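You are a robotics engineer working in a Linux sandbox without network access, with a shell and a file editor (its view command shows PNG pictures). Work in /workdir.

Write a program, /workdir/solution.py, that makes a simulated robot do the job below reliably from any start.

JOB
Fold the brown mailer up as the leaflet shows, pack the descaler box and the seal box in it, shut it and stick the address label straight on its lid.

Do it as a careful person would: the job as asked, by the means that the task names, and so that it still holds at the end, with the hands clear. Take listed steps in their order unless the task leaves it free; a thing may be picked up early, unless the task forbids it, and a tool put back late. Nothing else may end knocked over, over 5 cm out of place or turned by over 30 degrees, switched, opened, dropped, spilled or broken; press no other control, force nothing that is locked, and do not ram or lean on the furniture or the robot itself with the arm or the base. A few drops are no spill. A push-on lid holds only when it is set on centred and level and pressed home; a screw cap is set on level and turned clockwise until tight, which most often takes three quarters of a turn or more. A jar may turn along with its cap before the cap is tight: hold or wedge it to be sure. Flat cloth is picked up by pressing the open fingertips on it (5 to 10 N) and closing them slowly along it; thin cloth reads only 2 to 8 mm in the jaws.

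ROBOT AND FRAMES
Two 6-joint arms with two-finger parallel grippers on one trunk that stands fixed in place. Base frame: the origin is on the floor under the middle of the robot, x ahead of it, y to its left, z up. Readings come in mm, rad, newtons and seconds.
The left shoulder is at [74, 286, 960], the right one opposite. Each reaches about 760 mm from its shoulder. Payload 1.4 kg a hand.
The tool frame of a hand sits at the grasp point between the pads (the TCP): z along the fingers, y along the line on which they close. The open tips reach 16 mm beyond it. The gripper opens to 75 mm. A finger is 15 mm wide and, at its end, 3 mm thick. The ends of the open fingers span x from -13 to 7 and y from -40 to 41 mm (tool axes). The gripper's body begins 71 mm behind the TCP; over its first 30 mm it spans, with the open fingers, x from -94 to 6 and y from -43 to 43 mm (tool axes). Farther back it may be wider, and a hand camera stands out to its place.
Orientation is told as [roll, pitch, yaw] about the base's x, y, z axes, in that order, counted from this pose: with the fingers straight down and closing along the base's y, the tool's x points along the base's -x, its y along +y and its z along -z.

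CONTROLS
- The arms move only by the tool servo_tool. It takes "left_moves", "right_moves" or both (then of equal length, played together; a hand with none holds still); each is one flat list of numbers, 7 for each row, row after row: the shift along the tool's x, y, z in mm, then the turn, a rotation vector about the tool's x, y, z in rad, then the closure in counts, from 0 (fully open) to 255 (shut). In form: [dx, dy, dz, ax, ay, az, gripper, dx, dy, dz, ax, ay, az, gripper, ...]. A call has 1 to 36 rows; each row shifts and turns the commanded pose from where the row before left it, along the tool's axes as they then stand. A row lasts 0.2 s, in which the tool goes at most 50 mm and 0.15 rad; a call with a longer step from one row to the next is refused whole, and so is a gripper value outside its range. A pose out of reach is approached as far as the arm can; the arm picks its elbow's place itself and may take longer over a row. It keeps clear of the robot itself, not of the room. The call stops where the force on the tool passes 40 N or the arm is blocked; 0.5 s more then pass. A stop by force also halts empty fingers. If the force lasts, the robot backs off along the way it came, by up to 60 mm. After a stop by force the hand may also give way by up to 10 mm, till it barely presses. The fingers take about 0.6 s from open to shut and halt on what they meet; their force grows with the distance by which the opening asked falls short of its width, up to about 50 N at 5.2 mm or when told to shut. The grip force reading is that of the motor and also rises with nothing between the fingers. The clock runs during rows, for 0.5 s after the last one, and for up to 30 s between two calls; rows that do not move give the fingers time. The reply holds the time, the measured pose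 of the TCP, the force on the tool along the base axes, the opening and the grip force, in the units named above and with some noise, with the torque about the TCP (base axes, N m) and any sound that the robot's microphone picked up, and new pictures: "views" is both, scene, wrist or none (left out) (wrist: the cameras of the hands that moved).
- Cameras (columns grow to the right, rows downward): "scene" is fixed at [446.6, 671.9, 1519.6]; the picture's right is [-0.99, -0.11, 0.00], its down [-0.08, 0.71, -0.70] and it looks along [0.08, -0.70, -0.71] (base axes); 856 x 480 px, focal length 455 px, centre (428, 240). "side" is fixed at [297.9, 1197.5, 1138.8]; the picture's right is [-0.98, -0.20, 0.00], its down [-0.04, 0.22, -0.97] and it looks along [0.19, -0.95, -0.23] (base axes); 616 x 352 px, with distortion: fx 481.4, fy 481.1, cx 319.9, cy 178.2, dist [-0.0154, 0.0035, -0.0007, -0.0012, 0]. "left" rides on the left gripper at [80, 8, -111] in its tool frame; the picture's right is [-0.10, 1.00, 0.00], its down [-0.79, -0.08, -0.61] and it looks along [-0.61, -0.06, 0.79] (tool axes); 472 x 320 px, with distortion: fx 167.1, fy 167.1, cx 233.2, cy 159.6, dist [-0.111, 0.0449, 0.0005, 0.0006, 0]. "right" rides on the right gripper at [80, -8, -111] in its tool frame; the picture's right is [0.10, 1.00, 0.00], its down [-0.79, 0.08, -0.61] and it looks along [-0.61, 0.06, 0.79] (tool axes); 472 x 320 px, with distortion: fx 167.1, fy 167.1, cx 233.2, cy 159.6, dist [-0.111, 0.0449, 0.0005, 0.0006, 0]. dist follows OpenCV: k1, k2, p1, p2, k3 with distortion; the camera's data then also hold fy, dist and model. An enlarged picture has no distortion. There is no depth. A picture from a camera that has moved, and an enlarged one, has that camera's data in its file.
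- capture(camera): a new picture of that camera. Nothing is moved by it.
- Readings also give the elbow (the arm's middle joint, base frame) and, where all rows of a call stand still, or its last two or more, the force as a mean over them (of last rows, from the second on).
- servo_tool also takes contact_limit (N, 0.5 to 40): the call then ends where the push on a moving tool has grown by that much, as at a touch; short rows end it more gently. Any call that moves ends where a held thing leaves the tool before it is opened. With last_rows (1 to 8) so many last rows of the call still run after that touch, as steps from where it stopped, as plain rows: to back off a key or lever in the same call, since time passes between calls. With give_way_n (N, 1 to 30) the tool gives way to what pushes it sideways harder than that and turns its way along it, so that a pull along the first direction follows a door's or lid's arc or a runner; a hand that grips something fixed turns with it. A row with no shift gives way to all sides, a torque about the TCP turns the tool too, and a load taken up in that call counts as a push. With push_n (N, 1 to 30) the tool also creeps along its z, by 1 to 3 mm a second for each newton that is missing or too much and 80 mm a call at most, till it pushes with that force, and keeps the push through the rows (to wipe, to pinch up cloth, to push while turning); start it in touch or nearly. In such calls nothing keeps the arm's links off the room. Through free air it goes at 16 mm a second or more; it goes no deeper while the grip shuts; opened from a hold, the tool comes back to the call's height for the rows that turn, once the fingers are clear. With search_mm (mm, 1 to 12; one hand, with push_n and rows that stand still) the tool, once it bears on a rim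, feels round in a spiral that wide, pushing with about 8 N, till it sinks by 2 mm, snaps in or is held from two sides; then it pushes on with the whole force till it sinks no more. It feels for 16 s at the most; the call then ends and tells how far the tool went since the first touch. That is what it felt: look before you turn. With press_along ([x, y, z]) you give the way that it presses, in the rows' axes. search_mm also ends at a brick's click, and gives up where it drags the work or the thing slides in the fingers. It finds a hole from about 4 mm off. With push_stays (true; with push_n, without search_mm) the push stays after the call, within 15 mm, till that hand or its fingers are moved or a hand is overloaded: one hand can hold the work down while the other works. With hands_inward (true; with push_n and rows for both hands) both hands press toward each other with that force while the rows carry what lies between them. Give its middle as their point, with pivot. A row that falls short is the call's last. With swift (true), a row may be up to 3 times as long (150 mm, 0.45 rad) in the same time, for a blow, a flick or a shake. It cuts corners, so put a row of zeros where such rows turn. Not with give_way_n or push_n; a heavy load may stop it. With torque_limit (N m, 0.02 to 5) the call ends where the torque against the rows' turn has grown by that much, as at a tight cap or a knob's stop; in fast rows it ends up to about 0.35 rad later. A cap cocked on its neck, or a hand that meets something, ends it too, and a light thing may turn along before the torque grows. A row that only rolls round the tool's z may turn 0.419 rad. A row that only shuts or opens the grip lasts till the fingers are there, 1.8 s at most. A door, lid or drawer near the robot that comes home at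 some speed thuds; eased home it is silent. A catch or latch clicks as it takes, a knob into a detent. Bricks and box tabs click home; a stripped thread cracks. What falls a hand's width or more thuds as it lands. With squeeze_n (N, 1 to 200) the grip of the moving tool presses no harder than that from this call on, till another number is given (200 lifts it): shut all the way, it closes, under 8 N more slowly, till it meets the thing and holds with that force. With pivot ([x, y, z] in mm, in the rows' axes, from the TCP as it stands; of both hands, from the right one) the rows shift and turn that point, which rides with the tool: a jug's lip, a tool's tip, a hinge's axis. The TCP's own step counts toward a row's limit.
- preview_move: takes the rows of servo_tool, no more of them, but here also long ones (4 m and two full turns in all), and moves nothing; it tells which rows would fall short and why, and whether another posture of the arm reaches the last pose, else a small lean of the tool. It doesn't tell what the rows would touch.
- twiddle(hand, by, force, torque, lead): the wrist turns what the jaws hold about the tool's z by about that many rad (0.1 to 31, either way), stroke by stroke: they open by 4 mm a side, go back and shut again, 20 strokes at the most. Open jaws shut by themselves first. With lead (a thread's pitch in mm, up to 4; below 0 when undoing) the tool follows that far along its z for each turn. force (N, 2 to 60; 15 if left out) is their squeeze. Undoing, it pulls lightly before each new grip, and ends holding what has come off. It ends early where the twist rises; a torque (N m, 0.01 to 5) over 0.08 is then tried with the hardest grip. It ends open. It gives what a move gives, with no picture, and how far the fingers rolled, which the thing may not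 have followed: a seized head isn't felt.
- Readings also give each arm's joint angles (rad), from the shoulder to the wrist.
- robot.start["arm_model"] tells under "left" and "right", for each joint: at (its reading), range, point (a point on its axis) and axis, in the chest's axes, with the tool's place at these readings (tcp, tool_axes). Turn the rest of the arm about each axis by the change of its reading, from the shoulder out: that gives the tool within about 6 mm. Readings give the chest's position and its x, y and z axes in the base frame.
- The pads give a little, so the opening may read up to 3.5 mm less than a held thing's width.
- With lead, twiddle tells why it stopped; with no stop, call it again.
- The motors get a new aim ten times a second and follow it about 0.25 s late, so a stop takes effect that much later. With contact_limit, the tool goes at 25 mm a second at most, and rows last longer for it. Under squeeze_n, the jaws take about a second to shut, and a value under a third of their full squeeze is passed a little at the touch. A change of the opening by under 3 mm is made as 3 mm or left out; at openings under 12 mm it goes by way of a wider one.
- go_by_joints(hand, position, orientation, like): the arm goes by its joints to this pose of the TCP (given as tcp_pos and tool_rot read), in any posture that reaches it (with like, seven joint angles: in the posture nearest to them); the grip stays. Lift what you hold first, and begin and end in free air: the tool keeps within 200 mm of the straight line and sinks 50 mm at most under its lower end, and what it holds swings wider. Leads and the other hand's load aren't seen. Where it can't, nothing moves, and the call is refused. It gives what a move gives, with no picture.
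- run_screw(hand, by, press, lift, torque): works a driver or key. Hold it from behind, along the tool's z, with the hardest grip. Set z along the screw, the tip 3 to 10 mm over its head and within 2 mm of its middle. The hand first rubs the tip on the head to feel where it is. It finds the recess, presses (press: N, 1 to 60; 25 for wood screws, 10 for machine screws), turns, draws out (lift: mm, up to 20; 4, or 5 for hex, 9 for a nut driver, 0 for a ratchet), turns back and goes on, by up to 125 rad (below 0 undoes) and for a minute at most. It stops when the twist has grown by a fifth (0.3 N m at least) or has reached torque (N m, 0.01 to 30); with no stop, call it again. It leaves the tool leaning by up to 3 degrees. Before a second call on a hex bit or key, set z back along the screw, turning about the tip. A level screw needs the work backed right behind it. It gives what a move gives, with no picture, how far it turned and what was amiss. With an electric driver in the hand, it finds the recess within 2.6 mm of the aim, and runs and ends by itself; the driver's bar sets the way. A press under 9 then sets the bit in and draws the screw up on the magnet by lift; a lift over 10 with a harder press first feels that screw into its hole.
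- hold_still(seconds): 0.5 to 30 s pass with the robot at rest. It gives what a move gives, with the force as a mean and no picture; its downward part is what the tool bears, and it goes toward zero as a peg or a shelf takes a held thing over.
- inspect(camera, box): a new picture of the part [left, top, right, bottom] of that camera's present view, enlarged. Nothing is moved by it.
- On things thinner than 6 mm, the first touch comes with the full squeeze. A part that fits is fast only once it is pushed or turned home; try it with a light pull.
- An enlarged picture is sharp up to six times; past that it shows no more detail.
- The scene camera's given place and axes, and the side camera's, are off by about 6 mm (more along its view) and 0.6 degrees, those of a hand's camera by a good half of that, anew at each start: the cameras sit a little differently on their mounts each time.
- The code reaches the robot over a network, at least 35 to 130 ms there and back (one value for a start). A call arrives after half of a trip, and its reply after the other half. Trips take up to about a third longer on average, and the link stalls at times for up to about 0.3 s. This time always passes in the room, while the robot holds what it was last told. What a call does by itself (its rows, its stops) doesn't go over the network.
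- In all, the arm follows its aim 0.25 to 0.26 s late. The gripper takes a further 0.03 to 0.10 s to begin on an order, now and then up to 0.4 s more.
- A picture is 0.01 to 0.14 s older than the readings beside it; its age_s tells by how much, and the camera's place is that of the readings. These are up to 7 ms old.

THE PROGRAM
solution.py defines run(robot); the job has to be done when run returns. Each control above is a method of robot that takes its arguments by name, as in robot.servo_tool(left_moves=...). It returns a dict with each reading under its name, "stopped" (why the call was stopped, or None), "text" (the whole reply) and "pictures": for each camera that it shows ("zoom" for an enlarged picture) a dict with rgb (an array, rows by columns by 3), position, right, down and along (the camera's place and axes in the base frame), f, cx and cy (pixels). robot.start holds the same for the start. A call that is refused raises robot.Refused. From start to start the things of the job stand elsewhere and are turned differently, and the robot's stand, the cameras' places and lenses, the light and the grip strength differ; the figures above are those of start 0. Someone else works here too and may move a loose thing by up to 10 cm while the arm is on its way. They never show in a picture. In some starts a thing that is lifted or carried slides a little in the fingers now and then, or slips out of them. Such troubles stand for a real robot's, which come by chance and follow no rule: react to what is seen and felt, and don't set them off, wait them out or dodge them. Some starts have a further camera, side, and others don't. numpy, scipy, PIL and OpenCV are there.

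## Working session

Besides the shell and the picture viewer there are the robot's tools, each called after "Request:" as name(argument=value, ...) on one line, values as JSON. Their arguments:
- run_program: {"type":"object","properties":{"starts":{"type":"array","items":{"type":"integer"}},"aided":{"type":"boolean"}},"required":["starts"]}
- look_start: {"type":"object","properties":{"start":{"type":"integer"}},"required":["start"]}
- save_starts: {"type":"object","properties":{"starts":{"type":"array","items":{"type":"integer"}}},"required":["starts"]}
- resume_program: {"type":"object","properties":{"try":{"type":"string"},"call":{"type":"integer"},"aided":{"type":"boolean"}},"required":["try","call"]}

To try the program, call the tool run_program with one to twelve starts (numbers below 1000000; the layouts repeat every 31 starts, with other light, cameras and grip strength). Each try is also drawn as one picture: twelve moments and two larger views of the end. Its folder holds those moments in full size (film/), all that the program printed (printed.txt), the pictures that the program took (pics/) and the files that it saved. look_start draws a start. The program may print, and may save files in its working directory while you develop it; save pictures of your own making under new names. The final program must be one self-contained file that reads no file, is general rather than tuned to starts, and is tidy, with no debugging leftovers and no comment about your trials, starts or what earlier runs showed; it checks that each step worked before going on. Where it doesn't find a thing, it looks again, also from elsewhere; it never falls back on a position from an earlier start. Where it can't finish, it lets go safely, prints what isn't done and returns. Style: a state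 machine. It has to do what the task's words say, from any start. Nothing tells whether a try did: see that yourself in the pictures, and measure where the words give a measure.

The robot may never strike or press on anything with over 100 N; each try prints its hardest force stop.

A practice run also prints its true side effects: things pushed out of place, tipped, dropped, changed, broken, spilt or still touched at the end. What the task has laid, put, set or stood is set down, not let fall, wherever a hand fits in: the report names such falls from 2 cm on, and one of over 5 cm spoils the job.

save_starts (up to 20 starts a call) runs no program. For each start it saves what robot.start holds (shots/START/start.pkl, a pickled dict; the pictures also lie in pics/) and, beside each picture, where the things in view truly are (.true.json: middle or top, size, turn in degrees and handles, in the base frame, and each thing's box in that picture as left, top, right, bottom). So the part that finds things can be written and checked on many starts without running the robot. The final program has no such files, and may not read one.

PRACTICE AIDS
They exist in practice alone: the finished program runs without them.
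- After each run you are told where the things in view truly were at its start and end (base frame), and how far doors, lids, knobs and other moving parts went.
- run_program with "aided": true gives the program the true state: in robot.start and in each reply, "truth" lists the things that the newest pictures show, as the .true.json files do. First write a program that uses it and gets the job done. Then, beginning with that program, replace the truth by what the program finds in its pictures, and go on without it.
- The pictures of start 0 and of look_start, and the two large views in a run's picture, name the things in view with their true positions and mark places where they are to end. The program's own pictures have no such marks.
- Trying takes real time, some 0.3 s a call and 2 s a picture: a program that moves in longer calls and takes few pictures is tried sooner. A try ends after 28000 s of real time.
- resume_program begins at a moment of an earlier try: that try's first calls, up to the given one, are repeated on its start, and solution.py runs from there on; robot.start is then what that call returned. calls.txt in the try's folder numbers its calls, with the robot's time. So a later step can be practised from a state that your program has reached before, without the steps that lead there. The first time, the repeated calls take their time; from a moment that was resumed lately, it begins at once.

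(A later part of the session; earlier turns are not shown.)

```bash
cd /workdir; cat src/geometry.py src/arms.py
```

```text
import cv2
import numpy as np
from scipy.ndimage import gaussian_filter1d, map_coordinates
from scipy.optimize import least_squares
from scipy.spatial.transform import Rotation

# ---------------------------------------------------------------- geometry (mm, N; degrees where named so)

TABLE = 740.0
X, Y, Z = np.eye(3)


def vec(*values):
    return np.array(values, float)


def unit(v):
    return np.asarray(v, float) / np.linalg.norm(v)


def rotation(vector):
    return cv2.Rodrigues(np.array(vector, float))[0]


def rotation_vector(matrix):
    return Rotation.from_matrix(matrix).as_rotvec()


def about(axis, degrees):
    return rotation(unit(axis) * np.radians(degrees))


def polar(degrees):
    return np.cos(np.radians(degrees)), np.sin(np.radians(degrees))


def wrap(degrees, period=360.0):
    return (degrees + period / 2) % period - period / 2


def tool_axes(fingers, flat_side):
    """Axes of a hand whose fingers point one way and whose flat (camera) side faces another."""
    z = unit(fingers)
    x = unit(flat_side - z * (z @ flat_side))
    return np.column_stack([x, np.cross(z, x), z])


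class Frame:
    """A place on the table: an origin, turned about the vertical by yaw degrees."""

    def __init__(self, x, y, yaw, z=TABLE):
        self.origin, self.yaw, self.axes = vec(x, y, z), float(yaw), about(Z, yaw)

    def __call__(self, *point):
        return self.origin + np.asarray(point if len(point) == 3 else point[0], float) @ self.axes.T

    def local(self, point):
        return (point - self.origin) @ self.axes

    def moved(self, dx, dy, turn):
        other = Frame(self.origin[0] + dx, self.origin[1] + dy, self.yaw + turn, self.origin[2])
        other.axes = about(Z, turn) @ self.axes
        return other

    def within(self, x, y, z=0.0, turn=0.0):
        """A level place that is given in this one's axes."""
        x, y, z = self(x, y, z)
        return Frame(x, y, self.yaw + turn, z)

    def raised(self, height, pivot=(0, 0, 0), turn=np.eye(3)):
        """This place lifted off the table, and tilted about one of its points by a turn in its own axes."""
        other = Frame(0, 0, self.yaw)
        other.origin, other.axes = self(pivot - turn @ pivot) + height * Z, self.axes @ turn
        return other


class Trouble(Exception):
    """A step did not go as it should."""
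from geometry import *

# ---------------------------------------------------------------- the arms

SHOULDER = {"left": vec(60, 300, 960), "right": vec(60, -300, 960)}
UPPER_ARM, FOREARM, WRIST, HAND, HAND_OFFSET, ELBOW_BEND = 264.0, 252.3, 74.0, 166.5, 43.3, 0.2402
JOINT_LOW = vec(-2.583, -1.536, 0.49, -1.536, 0.035, -2.059)
JOINT_HIGH = vec(2.583, 2.059, 3.054, 1.536, 3.107, 2.059)
SERVO_GIVE = 1e-3 / vec(80, 80, 80, 10, 10, 10)  # rad per N mm, seen in the readings
LINK_GIVE = 1e-3 * np.radians([0.05, 0.03, 0.02, 0.55, 0.8, 0.6])  # rad per N mm, not seen in them
JOINT_PLAY = np.radians([0.12, 0.03, 0, 0, 0.03, 0.05])
MOST_STRAIN = 96.0  # an aim much farther than this from the tool counts as a blocked arm
BLOCKED = 4.5  # N, more than the joints' friction explains
OPEN = 75.0
TIP = vec(0, 0, 16)


def arm_points(side, q):
    """Tool position and axes, and the shoulder, elbow and two wrist points, at these joint angles."""
    out = vec(np.cos(q[0]), np.sin(q[0]), 0)
    across = vec(-out[1], out[0], 0)

    def link(angle):
        return np.sin(angle) * out + np.cos(angle) * Z

    pitch = q[1] + q[2] + q[3]
    shoulder = SHOULDER[side] + 20 * out
    elbow = shoulder + UPPER_ARM * link(q[1])
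    wrist = elbow + FOREARM * link(q[1] + q[2] - ELBOW_BEND)
    knuckle = wrist + WRIST * link(pitch)
    z = link(pitch) * np.sin(q[4]) - across * np.cos(q[4])
    y0 = link(pitch) * np.cos(q[4]) + across * np.sin(q[4])
    x0 = link(pitch + np.pi / 2)
    x, y = x0 * np.cos(q[5]) + y0 * np.sin(q[5]), y0 * np.cos(q[5]) - x0 * np.sin(q[5])
    return knuckle + HAND * z + HAND_OFFSET * x, np.array([x, y, z]).T, (shoulder, elbow, wrist, knuckle)


def arm_joints(side, position, axes, straightest=0.0):
    """Joint angles that put the tool there; for a pose too far away the elbow is as straight as is allowed."""
    x, z = axes[:, 0], axes[:, 2]
    knuckle = position - HAND * z - HAND_OFFSET * x - SHOULDER[side]
    heading = np.arctan2(knuckle[1], knuckle[0])
    out = vec(np.cos(heading), np.sin(heading), 0)
    across = vec(-out[1], out[0], 0)
    pitch = np.arctan2(z @ out, z[2]) % (2 * np.pi)
    swing = np.arccos(np.clip(-z @ across, -1, 1))
    r, h = knuckle @ out - 20 - WRIST * np.sin(pitch), knuckle[2] - WRIST * np.cos(pitch)
    elbow = np.arccos(np.clip((r * r + h * h - UPPER_ARM**2 - FOREARM**2) / (2 * UPPER_ARM * FOREARM), -1, np.cos(straightest)))
    lift = np.arctan2(r, h) - np.arctan2(FOREARM * np.sin(elbow), UPPER_ARM + FOREARM * np.cos(elbow))
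    x0 = np.cos(pitch) * out - np.sin(pitch) * Z
    y0 = (np.sin(pitch) * out + np.cos(pitch) * Z) * np.cos(swing) + across * np.sin(swing)
    return vec(heading, lift, elbow + ELBOW_BEND, pitch - lift - elbow - ELBOW_BEND, swing, np.arctan2(x @ y0, x @ x0))


def joint_room(q):
    return min((q - JOINT_LOW).min(), (JOINT_HIGH - q).min())


def jacobian(side, q, at):
    """Motion (shift over turn) of a point of the tool for each joint."""
    position, axes, (shoulder, elbow, wrist, knuckle) = arm_points(side, q)
    across = vec(-np.sin(q[0]), np.cos(q[0]), 0)
    spin = np.array([Z, across, across, across, np.cross(knuckle - wrist, across) / WRIST, axes[:, 2]])
    levers = position + axes @ at - np.array([SHOULDER[side], shoulder, elbow, wrist, knuckle, knuckle])
    return np.vstack([np.cross(spin, levers).T, spin.T])


def sag(side, q):
    """How far the hand's weight bends the wrist."""
    return LINK_GIVE * vec(0, 0, 0, 1, 1, 0) * jacobian(side, q, vec(-30, 0, -120))[2] * -8.8


def arm_spheres(side, q, gap):
    """Rows of x, y, z, radius that cover an arm."""
    position, axes, (shoulder, elbow, wrist, knuckle) = arm_points(side, q)
    back = np.cross(knuckle - wrist, vec(-np.sin(q[0]), np.cos(q[0]), 0)) / WRIST
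    rods = [(shoulder, elbow, 42, 7), (elbow, wrist, 40, 8), (wrist, knuckle, 34, 3),
            (knuckle + 25 * back, knuckle + 60 * back, 32, 2), (wrist + 25 * back, wrist + 55 * back, 28, 2)]
    hand = [((-43, 0, -180), (-43, 0, -100), 30, 4), ((0, 0, -118), (70, 0, -118), 12, 4), ((87, 0, -118),) * 2 + (22, 1)]
    hand += [((-82, y, -78), (-8, y, -78), 17, 4) for y in (-28, 0, 28)]
    for s in (-1, 1):
        y = s * gap / 2
        hand += [((-88, y + s * 13, -58), (-6, y + s * 13, -58), 15, 5), ((-50, y + s * 9, -40), (-4, y + s * 9, -36), 12, 3),
                 ((-22, y + s * 6, -16), (-2, y + s * 6, -16), 10, 2), ((-6, y + s * 3, -2), (0, y + s, 10), 8, 2)]
    rods += [(position + axes @ a, position + axes @ b, r, n) for a, b, r, n in hand]
    return np.vstack([np.c_[np.linspace(a, b, n), np.full(n, r)] for a, b, r, n in rods])


def gap_between(a, b):
    return (np.linalg.norm(a[:, None, :3] - b[None, :, :3], axis=2) - a[:, None, 3] - b[None, :, 3]).min()


def gap_to_trunk(spheres):
    s = spheres[5:]
    return (np.hypot(np.maximum(s[:, 0] - 178, 0), np.maximum(abs(s[:, 2] - 850) - 50, 0)) - s[:, 3]).min()


class Goal:
    """Where a point of the tool is to be, how the tool is turned, its opening, and the force it exerts there."""

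    def __init__(self, point, axes, gap=0.0, at=TIP, force=(0, 0, 0)):
        self.point, self.axes, self.gap = np.array(point, float), axes, float(gap)
        self.at, self.force = np.array(at, float), np.array(force, float)

    @property
    def position(self):
        return self.point - self.axes @ self.at

    def but(self, **changes):
        return Goal(**{**vars(self), **changes})

    def shifted(self, shift, **changes):
        return self.but(point=self.point + shift, **changes)

    def held_at(self, at):
        return self.but(point=self.position + self.axes @ at, at=at)

    def turned(self, centre, turn, **changes):
        return self.but(point=centre + turn @ (self.point - centre), axes=turn @ self.axes).but(**changes)

    def carried(self, start, end, **changes):
        """This goal, moved along with a thing from one frame to another."""
        return self.but(point=end(start.local(self.point)), axes=end.axes @ start.axes.T @ self.axes, **changes)

    def toward(self, other, t):
        start = self.held_at(other.at)
        return other.but(point=start.point + t * (other.point - start.point), force=start.force + t * (other.force - start.force),
                         axes=start.axes @ rotation(t * rotation_vector(start.axes.T @ other.axes)))


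class Arm:
    """One arm: its readings, its present aim, and how its true pose differs from the read one."""

    holding, load = False, np.zeros((0, 4))

    def __init__(self, side, reply):
        self.side = side
        self.errors = np.zeros(17)  # joint zeros, shift and tilt of the shoulder, shift and turn of the camera
        self.read(reply)
        self.resync()

    def read(self, reply):
        axes = Rotation.from_euler("xyz", reply[self.side + "_tool_rot"]).as_matrix() * [-1, 1, -1]
        self.joints = arm_joints(self.side, vec(*reply[self.side + "_tcp_pos"]), axes)
        self.gap = reply[self.side + "_finger_gap"]
        self.wrench = np.r_[reply[self.side + "_contact_force"], 1000 * vec(*reply[self.side + "_ft_torque"])]

    def resync(self):
        """Takes the aim from the readings: it lies as far beyond the joints as it must to make the force that is read."""
        force = -self.wrench[:3] * (np.linalg.norm(self.wrench[:3]) > BLOCKED)
        self.aim, self.trim = self.joints + SERVO_GIVE * (force @ jacobian(self.side, self.joints, np.zeros(3))[:3]), np.zeros(6)
        self.goal = Goal(*self.pose(), gap=getattr(self, "goal", self).gap, at=np.zeros(3))

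    def bent(self, joints):
        strain = self.aim - joints
        return joints + sag(self.side, joints) - strain * LINK_GIVE / SERVO_GIVE - JOINT_PLAY * np.tanh(strain / 0.003)

    def pose_at(self, bent, errors):
        position, axes, _ = arm_points(self.side, bent + errors[:6])
        tilt, base = rotation([*errors[9:11], 0]), SHOULDER[self.side]
        return base + errors[6:9] + tilt @ (position - base), tilt @ axes

    def pose(self):
        return self.pose_at(self.bent(self.joints), self.errors)

    def point(self, at=TIP):
        position, axes = self.pose()
        return position + axes @ at

    def joints_for(self, goal):
        tilt, base = rotation([*self.errors[9:11], 0]), SHOULDER[self.side]
        q = arm_joints(self.side, base + (goal.position - base - self.errors[6:9]) @ tilt, tilt.T @ goal.axes, 0.29) - self.errors[:6]
        return q - sag(self.side, q)

    def aim_for(self, goal):
        q = self.joints_for(goal)
        lever = jacobian(self.side, q, goal.at)[:3]
        torques = goal.force @ lever
        strain = np.linalg.norm(lever @ (SERVO_GIVE * torques))
        aim = q + (SERVO_GIVE + LINK_GIVE) * torques * MOST_STRAIN / max(strain, MOST_STRAIN) + self.trim
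        return np.clip(aim, JOINT_LOW + 0.01, JOINT_HIGH - 0.01)

    def goal_at(self, joints, **rest):
        return Goal(*self.pose_at(joints + sag(self.side, joints), self.errors), at=np.zeros(3), **rest)

    def reaches(self, goal):
        """Whether the arm comes at least near to a goal."""
        joints = self.joints_for(goal)
        return joint_room(joints) > -0.15 and np.linalg.norm(self.goal_at(joints).position - goal.position) < 20

    def spheres(self, joints=None, gap=None):
        """Spheres that cover the arm and its load, as it stands or at other joint angles."""
        joints = (self.joints if joints is None else joints) + self.errors[:6]
        spheres = arm_spheres(self.side, joints, self.gap if gap is None else gap)
        if self.holding and len(self.load):
            position, axes, _ = arm_points(self.side, joints)
            spheres = np.vstack([spheres, np.c_[position + self.load[:, :3] @ axes.T, self.load[:, 3]]])
        return spheres + [*self.errors[6:9], 0]

    def push(self):
        """The force that the tool exerts, reckoned from how far the joints stay behind their aim."""
        weight = 1 / vec(1, 1.5, 1.5, 0.25, 0.15, 0.15)
        lever = jacobian(self.side, self.joints, self.goal.at)[:3].T
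        return np.linalg.lstsq(lever * weight[:, None], (self.aim - self.joints) / SERVO_GIVE * weight, rcond=None)[0]

    def miss(self, pressed=()):
        """Shift and turn from the true pose to the goal, without the shift along the directions pressed."""
        position, axes = self.pose()
        shift = self.goal.point - position - axes @ self.goal.at
        for direction in pressed:
            shift -= unit(direction) * (shift @ unit(direction))
        return np.r_[shift, rotation_vector(self.goal.axes @ axes.T)]

    def correct(self, pressed=(), gain=1.0):
        weight = vec(1, 1, 1, 150, 150, 150)
        motion = jacobian(self.side, self.joints, self.goal.at) * weight[:, None]
        change = np.linalg.solve(motion.T @ motion + 25.0**2 * np.eye(6), motion.T @ (weight * self.miss(pressed)))
        limit = vec(0.04, 0.04, 0.05, 0.15, 0.15, 0.1)
        self.trim = np.clip(self.trim + gain * change, -limit, limit)


class Hands:
    """Moves both arms, in true coordinates."""

    def __init__(self, robot):
        self.robot, self.heard = robot, ""
        self.arms = {side: Arm(side, robot.start) for side in SHOULDER}

    def __getitem__(self, side):
        return self.arms[side]

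    def take(self, reply):
        for arm in self.arms.values():
            arm.read(reply)
        self.heard += reply.get("heard") or ""
        return reply

    def move(self, speed=150.0, turn=35.0, dwell=0, options=None, **paths):
        """Each hand named goes straight from goal to goal; speed in mm and turn in degrees a second."""
        paths = {side: path if isinstance(path, list) else [path] for side, path in paths.items()}
        steps = {side: [] for side in paths}
        last = {side: self[side].goal for side in paths}
        for k in range(max(map(len, paths.values()))):
            goals = {side: path[min(k, len(path) - 1)] for side, path in paths.items()}
            seconds = 0.01
            for side, goal in goals.items():
                a, b = (arm_points(side, self[side].aim_for(g)) for g in (last[side], goal))
                seconds = max(seconds, np.linalg.norm(a[0] - b[0]) / speed,
                              np.degrees(np.linalg.norm(rotation_vector(a[1].T @ b[1]))) / turn)
            count = int(np.ceil(seconds / 0.2))
            for side, goal in goals.items():
                steps[side] += [last[side].toward(goal, (i + 1) / count) for i in range(count)]
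            last = goals
        self.play({side: goals + goals[-1:] * dwell for side, goals in steps.items()}, options or {})

    def play(self, steps, options, retries=2):
        rows = []
        aims = {side: self[side].aim for side in steps}
        for goals in (dict(zip(steps, row)) for row in zip(*steps.values())):
            targets = {side: self[side].aim_for(goal) for side, goal in goals.items()}
            legs = {}
            for side in steps:
                if not self[side].reaches(goals[side]):
                    raise Trouble(f"the {side} hand cannot reach {goals[side].point.round()}")
                (p0, r0, _), (p1, r1, _) = arm_points(side, aims[side]), arm_points(side, targets[side])
                legs[side] = (p1 - p0) @ r0, rotation_vector(r0.T @ r1)
            count = int(max(max(np.linalg.norm(shift) / 49, np.linalg.norm(turn) / 0.148) for shift, turn in legs.values())) + 1
            for i in range(count):
                rows.append({side: ([*(shift @ rotation(turn * i / count) / count), *(turn / count),
                                     round(255 * (1 - np.clip(goals[side].gap / OPEN, 0, 1)))],
                                    aims[side] + (targets[side] - aims[side]) * (i + 1) / count, goals[side])
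                             for side, (shift, turn) in legs.items()})
                rows[-1]["whole"] = i == count - 1
            aims = targets
        while rows:
            size = max(i for i, row in enumerate(rows[:36]) if row["whole"]) + 1
            batch, rows = rows[:size], rows[size:]
            moves = {side + "_moves": [float(v) for row in batch for v in row[side][0]] for side in steps}
            reply = self.take(self.robot.servo_tool(views="none", **moves, **options))
            for side in steps:
                _, self[side].aim, self[side].goal = batch[-1][side]
            short = [key for key in reply if "out of reach" in key]
            if reply["stopped"] or short:
                idle = {side: (arm.goal, arm.trim) for side, arm in self.arms.items() if side not in steps and reply["stopped"]}
                for side in [*steps, *idle]:
                    self[side].resync()
                for side, (goal, self[side].trim) in idle.items():
                    self.move(speed=80, **{side: goal})
                if "left the tool" in (reply["stopped"] or "") and not any(self[side].holding for side in steps) and retries:
                    return self.play({side: goals[-2:] for side, goals in steps.items()}, options, retries - 1)
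                raise Trouble(f"a move was cut short: {reply['stopped'] or reply[short[0]]}")

    def settle(self, side, pressed=(), within=0.7, tries=4):
        """Corrects the aim until the hand is at its goal, other than along the directions it presses."""
        arm = self[side]
        for _ in range(tries):
            miss, trim = arm.miss(pressed), arm.trim
            if np.linalg.norm(miss[:3]) < within and np.linalg.norm(miss[3:]) < 0.02:
                break
            arm.correct(pressed)
            self.move(dwell=1, **{side: arm.goal})
            if (arm.push() - arm.goal.force) @ unit(miss[:3]) > BLOCKED:
                arm.trim = trim
                self.move(**{side: arm.goal})
                break

    def track(self, side, goals, pressed=(), speed=60.0):
        """Follows the goals one by one, correcting the aim on the way."""
        for goal in goals:
            self.move(speed=speed, **{side: goal})
            self[side].correct(pressed(goal) if callable(pressed) else pressed, gain=0.6)

    def press(self, dwell=1, **forces):
        """Each hand named exerts a force from where it now is."""
        for side in forces:
            self[side].trim = np.zeros(6)
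        self.move(speed=80, dwell=dwell, **{side: self[side].goal.but(point=self[side].point(self[side].goal.at), force=force) for side, force in forces.items()})

    def wait(self, seconds=0.5):
        self.take(self.robot.hold_still(seconds=seconds))
```

```bash
cd /workdir; cat src/mailer.py src/skills.py src/dev.py src/job.py
```

```text
from geometry import *

# ---------------------------------------------------------------- the mailer
# Its own axes: u to its right, v toward its lid, from the middle of its floor.

CARD = 3.0
WALL = 63.0
HALF_DEPTH, HALF_WIDTH, EAR_HINGE, WING_HINGE = 61.5, 98.3, 94.8, 87.0
LID_HINGE, FLAP_HINGE, FLAP_EDGE, SIDE_EDGE = 124.4, 244.6, 303.0, 230.3
SIGN = {"left": -1, "right": 1}


def symmetric(half):
    return half + [(-u, v) for u, v in half[::-1]]


def panel_table():
    """name: (parent, a point of the hinge, the way in which the panel lies from it, corners)"""
    ear = [(EAR_HINGE, 64.5), (149, 64.5), (153, 68.5), (153, 106), (129, 120), (EAR_HINGE, 122)]
    wing = [(WING_HINGE, 128), (100, 131), (115, 140), (130, 158), (142, 178), (142, 220), (WING_HINGE, 238)]
    panels = {
        "floor": (None, (0, 0), Y, symmetric([(HALF_WIDTH, -HALF_DEPTH), (HALF_WIDTH, HALF_DEPTH)])),
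        "front": ("floor", (0, -HALF_DEPTH), -Y, symmetric([(95, -LID_HINGE), (95, -HALF_DEPTH)])),
        "back": ("floor", (0, HALF_DEPTH), Y, symmetric([(95, HALF_DEPTH), (95, LID_HINGE)])),
        "lid": ("back", (0, LID_HINGE), Y, symmetric([(88, LID_HINGE), (88, FLAP_HINGE)])),
        "flap": ("lid", (0, FLAP_HINGE), Y, symmetric([(83, FLAP_HINGE), (83, 283), (77, 297), (63, FLAP_EDGE)])),
    }
    for side, s in SIGN.items():
        for name, parent, hinge, corners in (
                ("front ear", "front", EAR_HINGE, [(u, -v) for u, v in ear[::-1]]),
                ("back ear", "back", EAR_HINGE, ear),
                ("wing", "lid", WING_HINGE, wing),
                ("outer", "floor", HALF_WIDTH, [(HALF_WIDTH, -63), (161.4, -63), (161.4, 63), (HALF_WIDTH, 63)]),
                ("rim", f"{side} outer", 161.4, [(161.4, -59), (168.2, -59), (168.2, 59), (161.4, 59)]),
                ("inner", f"{side} rim", 168.2, [(168.2, -59), (230, -56), (230, 56), (168.2, 59)])):
            panels[f"{side} {name}"] = parent, (s * hinge, 0), s * X, [(s * u, v) for u, v in corners[::s]]
    return panels


PANELS = panel_table()


def crease_length(panel):
    _, _, outward, corners = PANELS[panel]
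    return np.ptp(np.array(corners) @ np.cross(outward, Z)[:2])


def panel_poses(angles):
    """For each panel the turn and shift that take its points from the flat blank to the folded mailer."""
    poses = {}
    for name, (parent, hinge, outward, _) in PANELS.items():
        turn, shift = poses.get(parent, (np.eye(3), np.zeros(3)))
        fold, pivot = about(np.cross(outward, Z), angles.get(name, 0.0)), vec(*hinge, CARD / 2)
        poses[name] = turn @ fold, shift + turn @ (pivot - fold @ pivot)
    return poses


def blank_outline(step=3.0):
    """Points on the flat blank's upper edge, and the way along the edge (card on the left) at each."""
    lines = [[(11, -124.4), (95, -124.4)], [(95, -122), (129, -120), (153, -106), (153, -68.5)],
             [(168.2, -59), (230, -56), (230, -48)], [(230, -17), (230, 17)], [(230, 48), (230, 56), (168.2, 59)],
             [(153, 68.5), (153, 106), (129, 120), (105, 121.4)], [(115, 140), (130, 158), (142, 178), (142, 220), (90, 237)],
             [(83, 247), (83, 283), (77, 297), (63, 303), (0, 303)]]
    points, ways = [], []
    for line in lines + [[(-u, v) for u, v in line[::-1]] for line in lines]:
        for a, b in zip(line, line[1:]):
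            a, b = vec(*a, CARD), vec(*b, CARD)
            count = max(1, int(np.linalg.norm(b - a) / step))
            points += [a + (b - a) * (i + 0.5) / count for i in range(count)]
            ways += [unit(b - a)] * count
    return np.array(points), np.array(ways)
from seeing import *

# ---------------------------------------------------------------- what both hands know how to do

CREASE_MOMENT = 0.9  # N mm for each mm of a crease's length
LEAFLET_FOOT = vec(660, -10)  # the leaflet's easel takes up the table beyond this corner
U, V = X, Y
OTHER = {"left": "right", "right": "left"}
DETOURS = sorted((vec(aside, -lift, fold, lift - fold, 0, 0) for aside in (0, 0.3, 0.6) for lift in (0, 0.15, 0.3, 0.5, 0.75)
                  for fold in (0, 0.35, -0.3)), key=np.linalg.norm)


def leaning(along_u, along_v, flat_side):
    """Axes of a hand whose fingers point down and by so many degrees along u and v."""
    return tool_axes(vec(np.tan(np.radians(along_u)), np.tan(np.radians(along_v)), -1), flat_side)


def touching(point, axes, direction, gap=0.0, force=0.0, finger=None):
    """The goal in which the foremost part of the fingertips, or of the one on that side, meets a point and pushes."""
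    sides = (-1, 1) if finger is None else (np.sign(axes[:, 1] @ finger),)
    corners = np.array([(x, s * (gap / 2 + y), TIP[2]) for x in (-7, 7) for s in sides for y in (0, 3)])
    lead = corners @ axes.T @ direction
    weights = np.exp(lead - lead.max())
    return Goal(point, axes, gap, weights @ corners / weights.sum(), force * direction)


class Skills:
    def __init__(self, robot):
        self.hands = Hands(robot)
        self.eyes = Eyes(self.hands)
        self.mailer, self.held = None, None
        self.parking = {side: min((vec(-SIGN[side] * heading, 0.0, 1.65, 1.35, np.pi / 2, 0) for heading in (0.8, 1.2, 1.6, 2.0)),
                                  key=lambda joints: self.eyes.share_hidden(arm_spheres(side, joints, OPEN))) for side in SIGN}

    def clearance(self, side, joints, gap, things):
        """The least distance of an arm from the robot, the table, the things on the board and the spheres given."""
        spheres = self.hands[side].spheres(joints, gap)
        beside_board = np.hypot(np.maximum(spheres[:, 1] - 30, 0), np.maximum(spheres[:, 2] - TABLE - 90, 0))
        return min(gap_to_trunk(spheres), gap_between(spheres, things),
                   (np.minimum(spheres[:, 2] - TABLE, beside_board) - spheres[:, 3]).min())

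    def in_the_way(self, side):
        return np.vstack([self.hands[OTHER[side]].spheres()] + ([self.mailer.spheres()] if self.mailer else []))

    def room(self, side, goals, blocks=(), things=None):
        """The least room of an arm in any of the goals: to its limits, at 100 mm a radian, and to the robot, table, blocks and spheres."""
        arm, least = self.hands[side], np.inf
        for goal in goals:
            joints = arm.joints_for(goal)
            miss = np.linalg.norm(arm.goal_at(joints).position - goal.position)
            least = min(least, 100 * min(joint_room(joints) - 0.06, np.sin(joints[4]) - 0.15) - miss)
            if least < 0:
                break
            spheres = arm.spheres(joints, goal.gap)
            thick = spheres[spheres[:, 3] > 11]
            before_leaflet = np.maximum(LEAFLET_FOOT[0] + (thick[:, 2] - TABLE) / 2 - thick[:, 0], LEAFLET_FOOT[1] - thick[:, 1])
            least = min(least, gap_to_trunk(spheres) - 10, (np.minimum(thick[:, 2] - TABLE, before_leaflet) - thick[:, 3]).min(),
                        np.inf if things is None else gap_between(spheres, things) - 10,
                        *(block.gaps(thick).min() for block in blocks))
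        return least

    def lookout(self, side, target, distance, unlike=None):
        """Takes a hand to where its camera sees a point from above, if told so from another side than before; gives that view."""
        ray, things, choices = about(Y, -12) @ Z, self.in_the_way(side), []
        for heading in range(0, 360, 30):
            for slant, bearing in [(0, 0)] + [(slant, bearing) for slant in (15, 30, 45) for bearing in range(0, 360, 45)]:
                tilt = about(vec(*polar(bearing), 0), slant)
                axes = tilt @ tool_axes(-Z, vec(*polar(heading), 0)) @ about(Y, 12)
                goal = Goal(target - distance * axes @ ray, axes, OPEN, CAMERA_PLACE[side])
                room = self.room(side, [goal])
                if room > 5:
                    room = min(room, self.clearance(side, self.hands[side].joints_for(goal), OPEN, things) - 15)
                novelty = 0 if unlike is None else min(30, np.degrees(np.arccos(np.clip(-tilt[:, 2] @ unit(target - unlike), -1, 1))))
                choices.append((min(room, 25) - slant / 3 + novelty / 2 - 100 * (room < 5), goal))
        merit, goal = max(choices, key=lambda choice: choice[0])
        if merit < -50:
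            raise Trouble(f"the {side} hand cannot look at {target.round()}")
        self.swing(side, goal.held_at(TIP))
        self.hands.wait()
        return self.eyes.hand_view(side)

    def swing(self, side, goal):
        """Takes a hand through free air, by way of the joints, with the least detour that keeps it clear."""
        arm, things = self.hands[side], self.in_the_way(side)
        start, end, share = arm.joints_for(arm.goal), arm.joints_for(goal), np.linspace(0, 1, 13)[:, None]
        gap, best = max(arm.gap, goal.gap), (-np.inf, None)
        for detour in DETOURS:
            path = start + (end - start) * share + np.sin(np.pi * share) * detour * [-SIGN[side], 1, 1, 1, 1, 1]
            path[1:-1] = np.clip(path[1:-1], JOINT_LOW + 0.08, JOINT_HIGH - 0.08)
            gaps = np.array([self.clearance(side, joints, gap, things) for joints in path])
            spare = (gaps - np.minimum(20, np.minimum(gaps[0] + 60 * share, gaps[-1] + 60 * (1 - share))[:, 0] - 3)).min()
            best = max(best, (spare, path), key=lambda pair: pair[0])
            if spare >= 0:
                break
        arm.trim = np.zeros(6)
        count = 2 if abs(end - start).max() < 0.9 else 1
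        self.hands.move(speed=240, turn=42, **{side: [arm.goal_at(joints, gap=goal.gap) for joints in best[1][count:-1:count]] + [goal]})

    def park(self, *sides):
        for side in sides:
            self.swing(side, self.hands[side].goal_at(self.parking[side], gap=OPEN))

    def look(self, doubts=(), drift=8.0):
        views = [self.eyes.scene_view(self.mailer.place(0, 30, 0), 300)] + [self.eyes.hand_view(side) for side in SIGN if abs(self.hands[side].joints - self.parking[side]).max() > 0.2]
        self.mailer, share, sure = fit_thing(views, self.mailer, dict(doubts), drift)
        if self.held:
            self.note_hold(*self.held[:2])
        return views, share, sure

    def note_hold(self, side, spot):
        """Notes where a spot of the floor, and the mailer's heading, lie in the hand that holds it."""
        position, axes = self.hands[side].pose()
        self.held = side, spot, (self.mailer.place(spot) - position) @ axes, self.mailer.place.axes[:, 0] @ axes

    def follow(self):
        """Takes the mailer's place from the hand that holds it."""
        side, spot, point, heading = self.held
        position, axes = self.hands[side].pose()
        yaw = self.mailer.place.yaw + wrap(np.degrees(np.arctan2(*(axes @ heading)[1::-1])) - self.mailer.place.yaw)
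        self.mailer.place = Frame(*(position + axes @ point - about(Z, yaw) @ spot)[:2], yaw)

    def pin(self, side, point, axes, force=14.0, gap=0.0, above=90.0):
        """Presses the fingertips down on a point."""
        hands, goal = self.hands, touching(point, axes, -Z, gap, force)
        free = goal.but(force=(0, 0, 0))
        self.swing(side, free.shifted(above * unit(Z - axes[:, 2])))
        hands.move(speed=100, **{side: free.shifted(6 * Z)})
        hands.settle(side, within=2)
        hands.move(speed=50, **{side: goal})

    def drag(self, side, target):
        """Draws the mailer along with the hand that pins it."""
        arm, place = self.hands[side], self.mailer.place
        pinned = arm.goal.shifted(target - place.origin)
        self.hands.move(speed=80, **{side: [arm.goal.but(force=-6 * Z), pinned.but(force=2.6 * unit(target - place.origin) - 6 * Z)]})
        self.hands.settle(side, pressed=[Z], within=2)
        self.hands.move(**{side: pinned})
        self.mailer.place = Frame(*target[:2], place.yaw)

    def lift_off(self, side, way=None):
        """Takes the strain off an arm, sideways first, and draws the hand back."""
        arm = self.hands[side]
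        free = Goal(*arm.pose(), arm.goal.gap, np.zeros(3)).held_at(arm.goal.at)
        way = 90 * unit(Z - free.axes[:, 2]) if way is None else way
        arm.trim = np.zeros(6)
        self.hands.move(speed=100, **{side: [free.but(force=Z * min(0, arm.goal.force[2]))] * 2 + [free, free.shifted(way)]})

    def scoop(self, side, panel, edge, axes, degrees, push, gap=OPEN, follow=1.0, curl=0.0):
        """Lifts a panel off the table: the pad of one open finger presses against its edge and rises with it."""
        hands, place = self.hands, self.mailer.place
        _, hinge, outward, _ = PANELS[panel]
        hinge = place(*(vec(*edge) - outward[:2] * ((vec(*edge) - hinge) @ outward[:2])), CARD / 2)
        outward = place.axes @ outward
        lowest = touching(hinge, axes, -Z, gap).at
        at = vec(lowest[0], np.sign(axes[:, 1] @ outward) * gap / 2, TIP[2])
        goal = Goal(place(*edge, max(0, (axes @ (at - lowest))[2])), axes, gap, at)
        beside = goal.shifted(7 * outward)
        self.swing(side, beside.shifted(60 * unit(Z - axes[:, 2])))
        hands.move(speed=100, **{side: beside.shifted(8 * Z)})
        hands.settle(side, within=1.5)
        hands.move(speed=40, **{side: [beside.but(force=-3 * Z), goal.but(force=-3 * Z - push * outward)]})
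        self.show("on edge", side)
        lift, crease = CREASE_MOMENT * crease_length(panel) / np.linalg.norm(goal.point - hinge), np.cross(outward, Z)
        path = []
        for angle in np.linspace(0, degrees, 7)[1:]:
            turn = about(crease, angle)
            point = hinge + turn @ (goal.point - hinge) * (1 - curl * (angle / degrees) ** 2)
            force = turn @ ((1 + lift * min(1, angle / 15)) * Z - push * outward)
            path.append(goal.but(point=point, axes=about(crease, follow * angle) @ axes, force=force))
        hands.move(speed=200, turn=42, **{side: path})
        self.show("scooped", side)
        eased = hands[side].goal.but(force=(0, 0, 0))
        hands.move(speed=60, **{side: [eased, eased.shifted(turn @ (25 * outward + 10 * Z))]})

    def pushing(self, panel, spot, axes, angle, gap=0.0, off=0.0, finger=None):
        """The goal in which the fingertips hold a panel at an angle by a spot on its underside, or stand off from it."""
        _, hinge, outward, _ = PANELS[panel]
        turn, shift = Mailer(self.mailer.place, {**self.mailer.angles, panel: angle}).poses()[panel]
        force = 0.0 if off else CREASE_MOMENT * crease_length(panel) / ((vec(*spot) - hinge) @ outward[:2])
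        return touching(turn @ vec(*spot, -off) + shift, axes, turn[:, 2], gap, force, finger)

    def calibration_goals(self, side, count):
        """Postures, as unlike each other as can be, from which the hand's camera sees the blank."""
        arm, place, choices = self.hands[side], self.mailer.place, []
        dice = np.random.default_rng(0)
        while len(choices) < 150:
            point = place(dice.uniform(-170, 130), dice.uniform(-170, 200), dice.uniform(45, 130))
            axes = rotation(vec(dice.uniform(-0.9, 0.9), dice.uniform(-0.8, 0.3), 0)) @ about(Z, dice.uniform(-150, 150)) @ tool_axes(-Z, -X)
            goal = Goal(point, axes, OPEN)
            eye, look = goal.position + axes @ CAMERA_PLACE[side], axes @ CAMERA_AXES[side][:, 2]
            if look[2] > -0.55 or np.linalg.norm(eye + look * (TABLE - eye[2]) / look[2] - place(0, 50, 0)) > 150:
                continue
            joints = arm.joints_for(goal)
            spheres = arm_spheres(side, joints, OPEN)
            floor = TABLE + np.where(spheres[:, 1] < 90, 115, 35)
            if joint_room(joints) > 0.15 and gap_to_trunk(spheres) > 30 and (spheres[:, 2] - spheres[:, 3] > floor).all():
                choices.append((joints, goal))
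        weight = vec(2, 1.5, 1, 1, 1.3, 0.5)
        chosen = [min(choices, key=lambda choice: abs(choice[0][4] - np.pi / 2) + abs(choice[0][5]) - 2 * joint_room(choice[0]))]
        while len(chosen) < count:
            chosen.append(max(choices, key=lambda choice: min(np.linalg.norm((choice[0] - c[0]) * weight) for c in chosen)))
        return [chosen[0][1]] + [goal for _, goal in sorted(chosen[1:], key=lambda choice: choice[0][5])]

    def calibrate(self):
        hands, eyes = self.hands, self.eyes
        scene = eyes.scene_view(self.mailer.place(0, 70, 0), 330)
        in_scene, score = find_blank(scene.camera)
        place, sightings, mounts = in_scene, [], {}
        self.mailer = Mailer(place)
        for side in SIGN:
            arm, shots = hands[side], []
            goals = self.calibration_goals(side, 11)
            for goal in goals:
                self.swing(side, goal)
                hands.wait()
                camera = eyes.picture(side)
                shots.append((camera, joints_of_picture(arm, camera)))
            self.park(side)
            brightest = shots[0][0].placed(np.zeros(3), np.eye(3))
            brightest.image = np.percentile([camera.image for camera, _ in shots], 75, axis=0)
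            mounts[side] = fit_mount(side, brightest)
            if mounts[side] is None:
                raise Trouble(f"the {side} hand's fingers were not seen")
            hidden = hand_mask(in_hand(brightest, side, mounts[side]), OPEN)
            for camera, joints in shots:
                pivot = arm.pose_at(joints, arm.errors)[0]
                found = locate_camera(true_camera(arm, camera, joints, arm.errors), place, hidden, pivot)
                if found:
                    seen = found[0].placed(place.local(found[0].position), place.axes.T @ found[0].axes)
                    sightings.append((side, joints, place.local(pivot), seen, found[1]))
                    place, misses = fit_arms(hands, sightings, mounts, place)
            if sum(sighting[0] == side for sighting in sightings) < 7 or np.median(misses) > 2.5:
                raise Trouble(f"the {side} arm could not be measured against the blank")
        self.misses = misses
        pivot = in_scene.origin
        rough = np.r_[place.origin - pivot, 0, 0, np.radians(place.yaw - in_scene.yaw)]
        points, ways = blank_outline()
        moved = scene.camera.moved(rough, pivot)
        fit = fit_camera(moved, moved.warmth(), place(points), ways @ place.axes.T, place.origin,
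                         vec(3, 3, 10, 0.012, 0.012, 0.005), (6, 4, 3, 2), scene.hidden | moved.dark(2))
        true, given = moved.moved(fit[0], place.origin), eyes.scene
        eyes.scene_error = np.r_[true.position - given.position, rotation_vector(true.axes @ scene.camera.axes.T @ rotation(eyes.scene_error[0][3:]))], given.position
        self.mailer = Mailer(place)
"""experiment helpers: a spying robot, checkpoints for resume, dry runs"""
import pickle,glob,os,sys,traceback,json
from job import *
np.set_printoptions(precision=1,suppress=True,linewidth=200)
SHORT={'front wall':'F','back wall':'B','right front ear':'rfe','left front ear':'lfe','right back ear':'rbe','left back ear':'lbe','right outer wall':'RO','left outer wall':'LO','right wall top':'RT','left wall top':'LT','right inner wall':'RI','left inner wall':'LI','lid':'LID','tuck flap':'TF','right lid wing':'rw','left lid wing':'lw'}
KNOWN={'stopped','text','time_s','pictures','truth','chest position','chest axes'}
class Spy:
    def __init__(s,robot): s.robot=robot;s.start=dict(robot.start);s.start['pictures']={'scene':pickle.load(open('/workdir/shots/0/start.pkl','rb'))['pictures']['scene'],**robot.start.get('pictures',{})};s.n=0;s.truth=robot.start.get('truth');s.Refused=robot.Refused;s.last=robot.start;s.log=[];s.known={}
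    def __getattr__(s,name):
        def call(**k):
            r=getattr(s.robot,name)(**k);s.n+=1
            if r.get('truth'): s.truth=r['truth'];s.known.update(s.things())
            if 'left_tcp_pos' in r:
                s.last=r;extra={k:v for k,v in r.items() if k not in KNOWN and not k.startswith(('left_','right_')) and 'joints allow' not in k}
                if extra: print('   #%d extra'%s.n,extra)
            s.log.append((s.n,name,s.angles(),r.get('time_s')))
            return r
        return call
    def things(s):
        t=s.truth;t=t['things'] if isinstance(t,dict) else t
        return {x['name']:x for x in t or []}
    def angles(s):
        now=s.things();th={**s.known,**now};m=th.get('brown mailer',{})
        return '%s y%d%s '%(','.join(str(int(v)) for v in m.get('centre',[])),m.get('yaw',0),' t%d'%m['tilt'] if m.get('tilt') else '')+' '.join('%s%s%d'%(SHORT.get(n[13:],n[13:]),'=' if n in now else '?',t['now']) for n,t in sorted(th.items()) if 'now' in t and abs(t['now'])>=1)
class Dev(Job):
    dry=False
    def __init__(s,robot):
        s.spy=Spy(robot);Job.__init__(s,s.spy);s.spy.wrenches=[];take=s.hands.take
        def spying(reply):
            s.spy.wrenches+=[(s.spy.n-1,h,a.aim.copy(),a.joints.copy(),a.wrench) for h,a in s.hands.arms.items() if hasattr(a,'wrench')];return take(reply)
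        s.hands.take=spying
    def show(s,tag,*sides):
        o='#%d %s'%(s.spy.n,tag);f=lambda v:','.join('%.0f'%x for x in v)
        for h in sides:
            a=s.hands[h];M=s.mailer.place.axes if s.mailer else np.eye(3);o+=' |%s e%s F%s'%(h[0],f(-a.miss()[:3]@M),f(a.push()@M))+' o%.0f'%np.linalg.norm(arm_points(h,a.aim)[0]-arm_points(h,a.joints)[0])+(' g%.1f'%a.gap if abs(a.gap-a.goal.gap)>1.5 else '')
        print(o,'|',s.spy.angles())
    def seen(s,tag=''):
        m=s.mailer;print('   seen',tag,m.place.origin[:2],'%.1f'%m.place.yaw,' '.join('%s=%.0f'%(''.join(w[0] for w in n.split()) if ' ' in n else n,a) for n,a in m.angles.items() if abs(a)>=1))
    def look(s,*a,tag='',**k):
        if s.dry: return
        views,share,sure=Job.look(s,*a,**k);s.seen(tag+' q%.2f'%share+''.join(' ~%.0f'%v for v in sure.values()));s.overlay(views,'v');return views,share,sure
    def note(s,text,thing=None,view=None):
        if thing is not None:
            t={**s.spy.known,**s.spy.things()}.get(thing.name);text+=' %s %.1f'%(thing.place.origin,thing.place.yaw)
            if t: text+=' true %s %s'%(t['centre'],t['yaw'])
        print('#%d %s'%(s.spy.n,text))
        if view is not None and not s.dry: s.overlay([view],'t',thing)
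    def checkpoint(s,name):
        if s.dry: return
        st={k:v for k,v in vars(s).items() if k not in('spy','hands','eyes')}
        pickle.dump((s.spy.n,st,s.hands.arms,{k:v for k,v in vars(s.eyes).items() if k not in('hands','robot')}),open('cp_%s.pkl'%name,'wb'));print('checkpoint',name,'call',s.spy.n)
    def mark(s,name):
        s.show('MARK '+name);s.checkpoint(name);s.reached=name
    def restore(s,run,name):
        s.spy.n,st,s.hands.arms,ey=pickle.load(open(glob.glob('/workdir/runs/%s*/cp_%s.pkl'%(run,name))[0],'rb'));st.pop('dry',0);st.pop('touching',0);vars(s).update(st);vars(s.eyes).update(ey)
        if s.dry: return s.spy.robot.set(s.hands.arms)
        for h,a in s.hands.arms.items():
            a.read(s.spy.start)
            if np.linalg.norm(a.push()+a.wrench[:3])>7: g=a.goal;print('DESYNC',h,a.push(),a.wrench[:3]);a.resync();a.holding or s.hands.move(**{h:g})
    def snap(s,cam='scene',centre=None,half=220):
        if s.dry: return
        if cam in SIGN: return s.eyes.picture(cam)
        c=s.eyes.scene if cam=='scene' else s.cams.get(cam) or Camera(pickle.load(open('/workdir/shots/0/start.pkl','rb'))['pictures']['side'])
        P=s.mailer.place(0,0,50) if centre is None else centre;x,y=c.project(P);h=half/((P-c.position)@c.axes[:,2])*c.focal[0];H,W=c.image.shape[:2]
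        s.spy.inspect(camera=cam,box=[int(max(0,x-h*1.3)),int(max(0,y-h)),int(min(W,x+h*1.3)),int(min(H,y+h))])
    def overlay(s,views,name,thing=None):
        for i,v in enumerate(views):
            im=np.ascontiguousarray(np.uint8(v.camera.image[...,::-1]));k=2 if im.shape[1]<500 else 1;im=cv2.resize(im,None,fx=k,fy=k)
            for p in v.camera.project((thing or s.mailer).edges()[0][::2]): cv2.circle(im,tuple(int(x) for x in np.clip((p+.5)*k,-9,5000)),0,(0,0,255),-1)
            cv2.imwrite('ov_%04d_%s%d.png'%(s.spy.n,name,i),im)
def experiment(f,quiet=False):
    def run(robot):
        d=Dev(robot);d.dry=getattr(robot,'dry',False) is True
        d.cams={k:Camera(v) for k,v in robot.start.get('pictures',{}).items() if k in('scene','side')}
        out=sys.stdout
        if quiet and not d.dry: sys.stdout=open('log.txt','w')
        try: f(d)
        except Trouble as e:
            msg='TROUBLE %s %s'%(e,[l.strip().split(', line ')[-1] for l in traceback.format_exc().split('\n') if 'File' in l][1:-1]);print(msg)
            if sys.stdout is not out: print(msg,file=out)
            d.show('trouble','left','right');d.snap()
        finally:
            sys.stdout.flush();sys.stdout=out
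            if quiet: print('reached',getattr(d,'reached',None))
            if not d.dry: pickle.dump(d.spy.log,open('log.pkl','wb'));pickle.dump(d.spy.wrenches,open('wrench.pkl','wb'))
    return run
def quietly(f): return experiment(f,True)
from packing import *


class Job(Packing):
    pass
```

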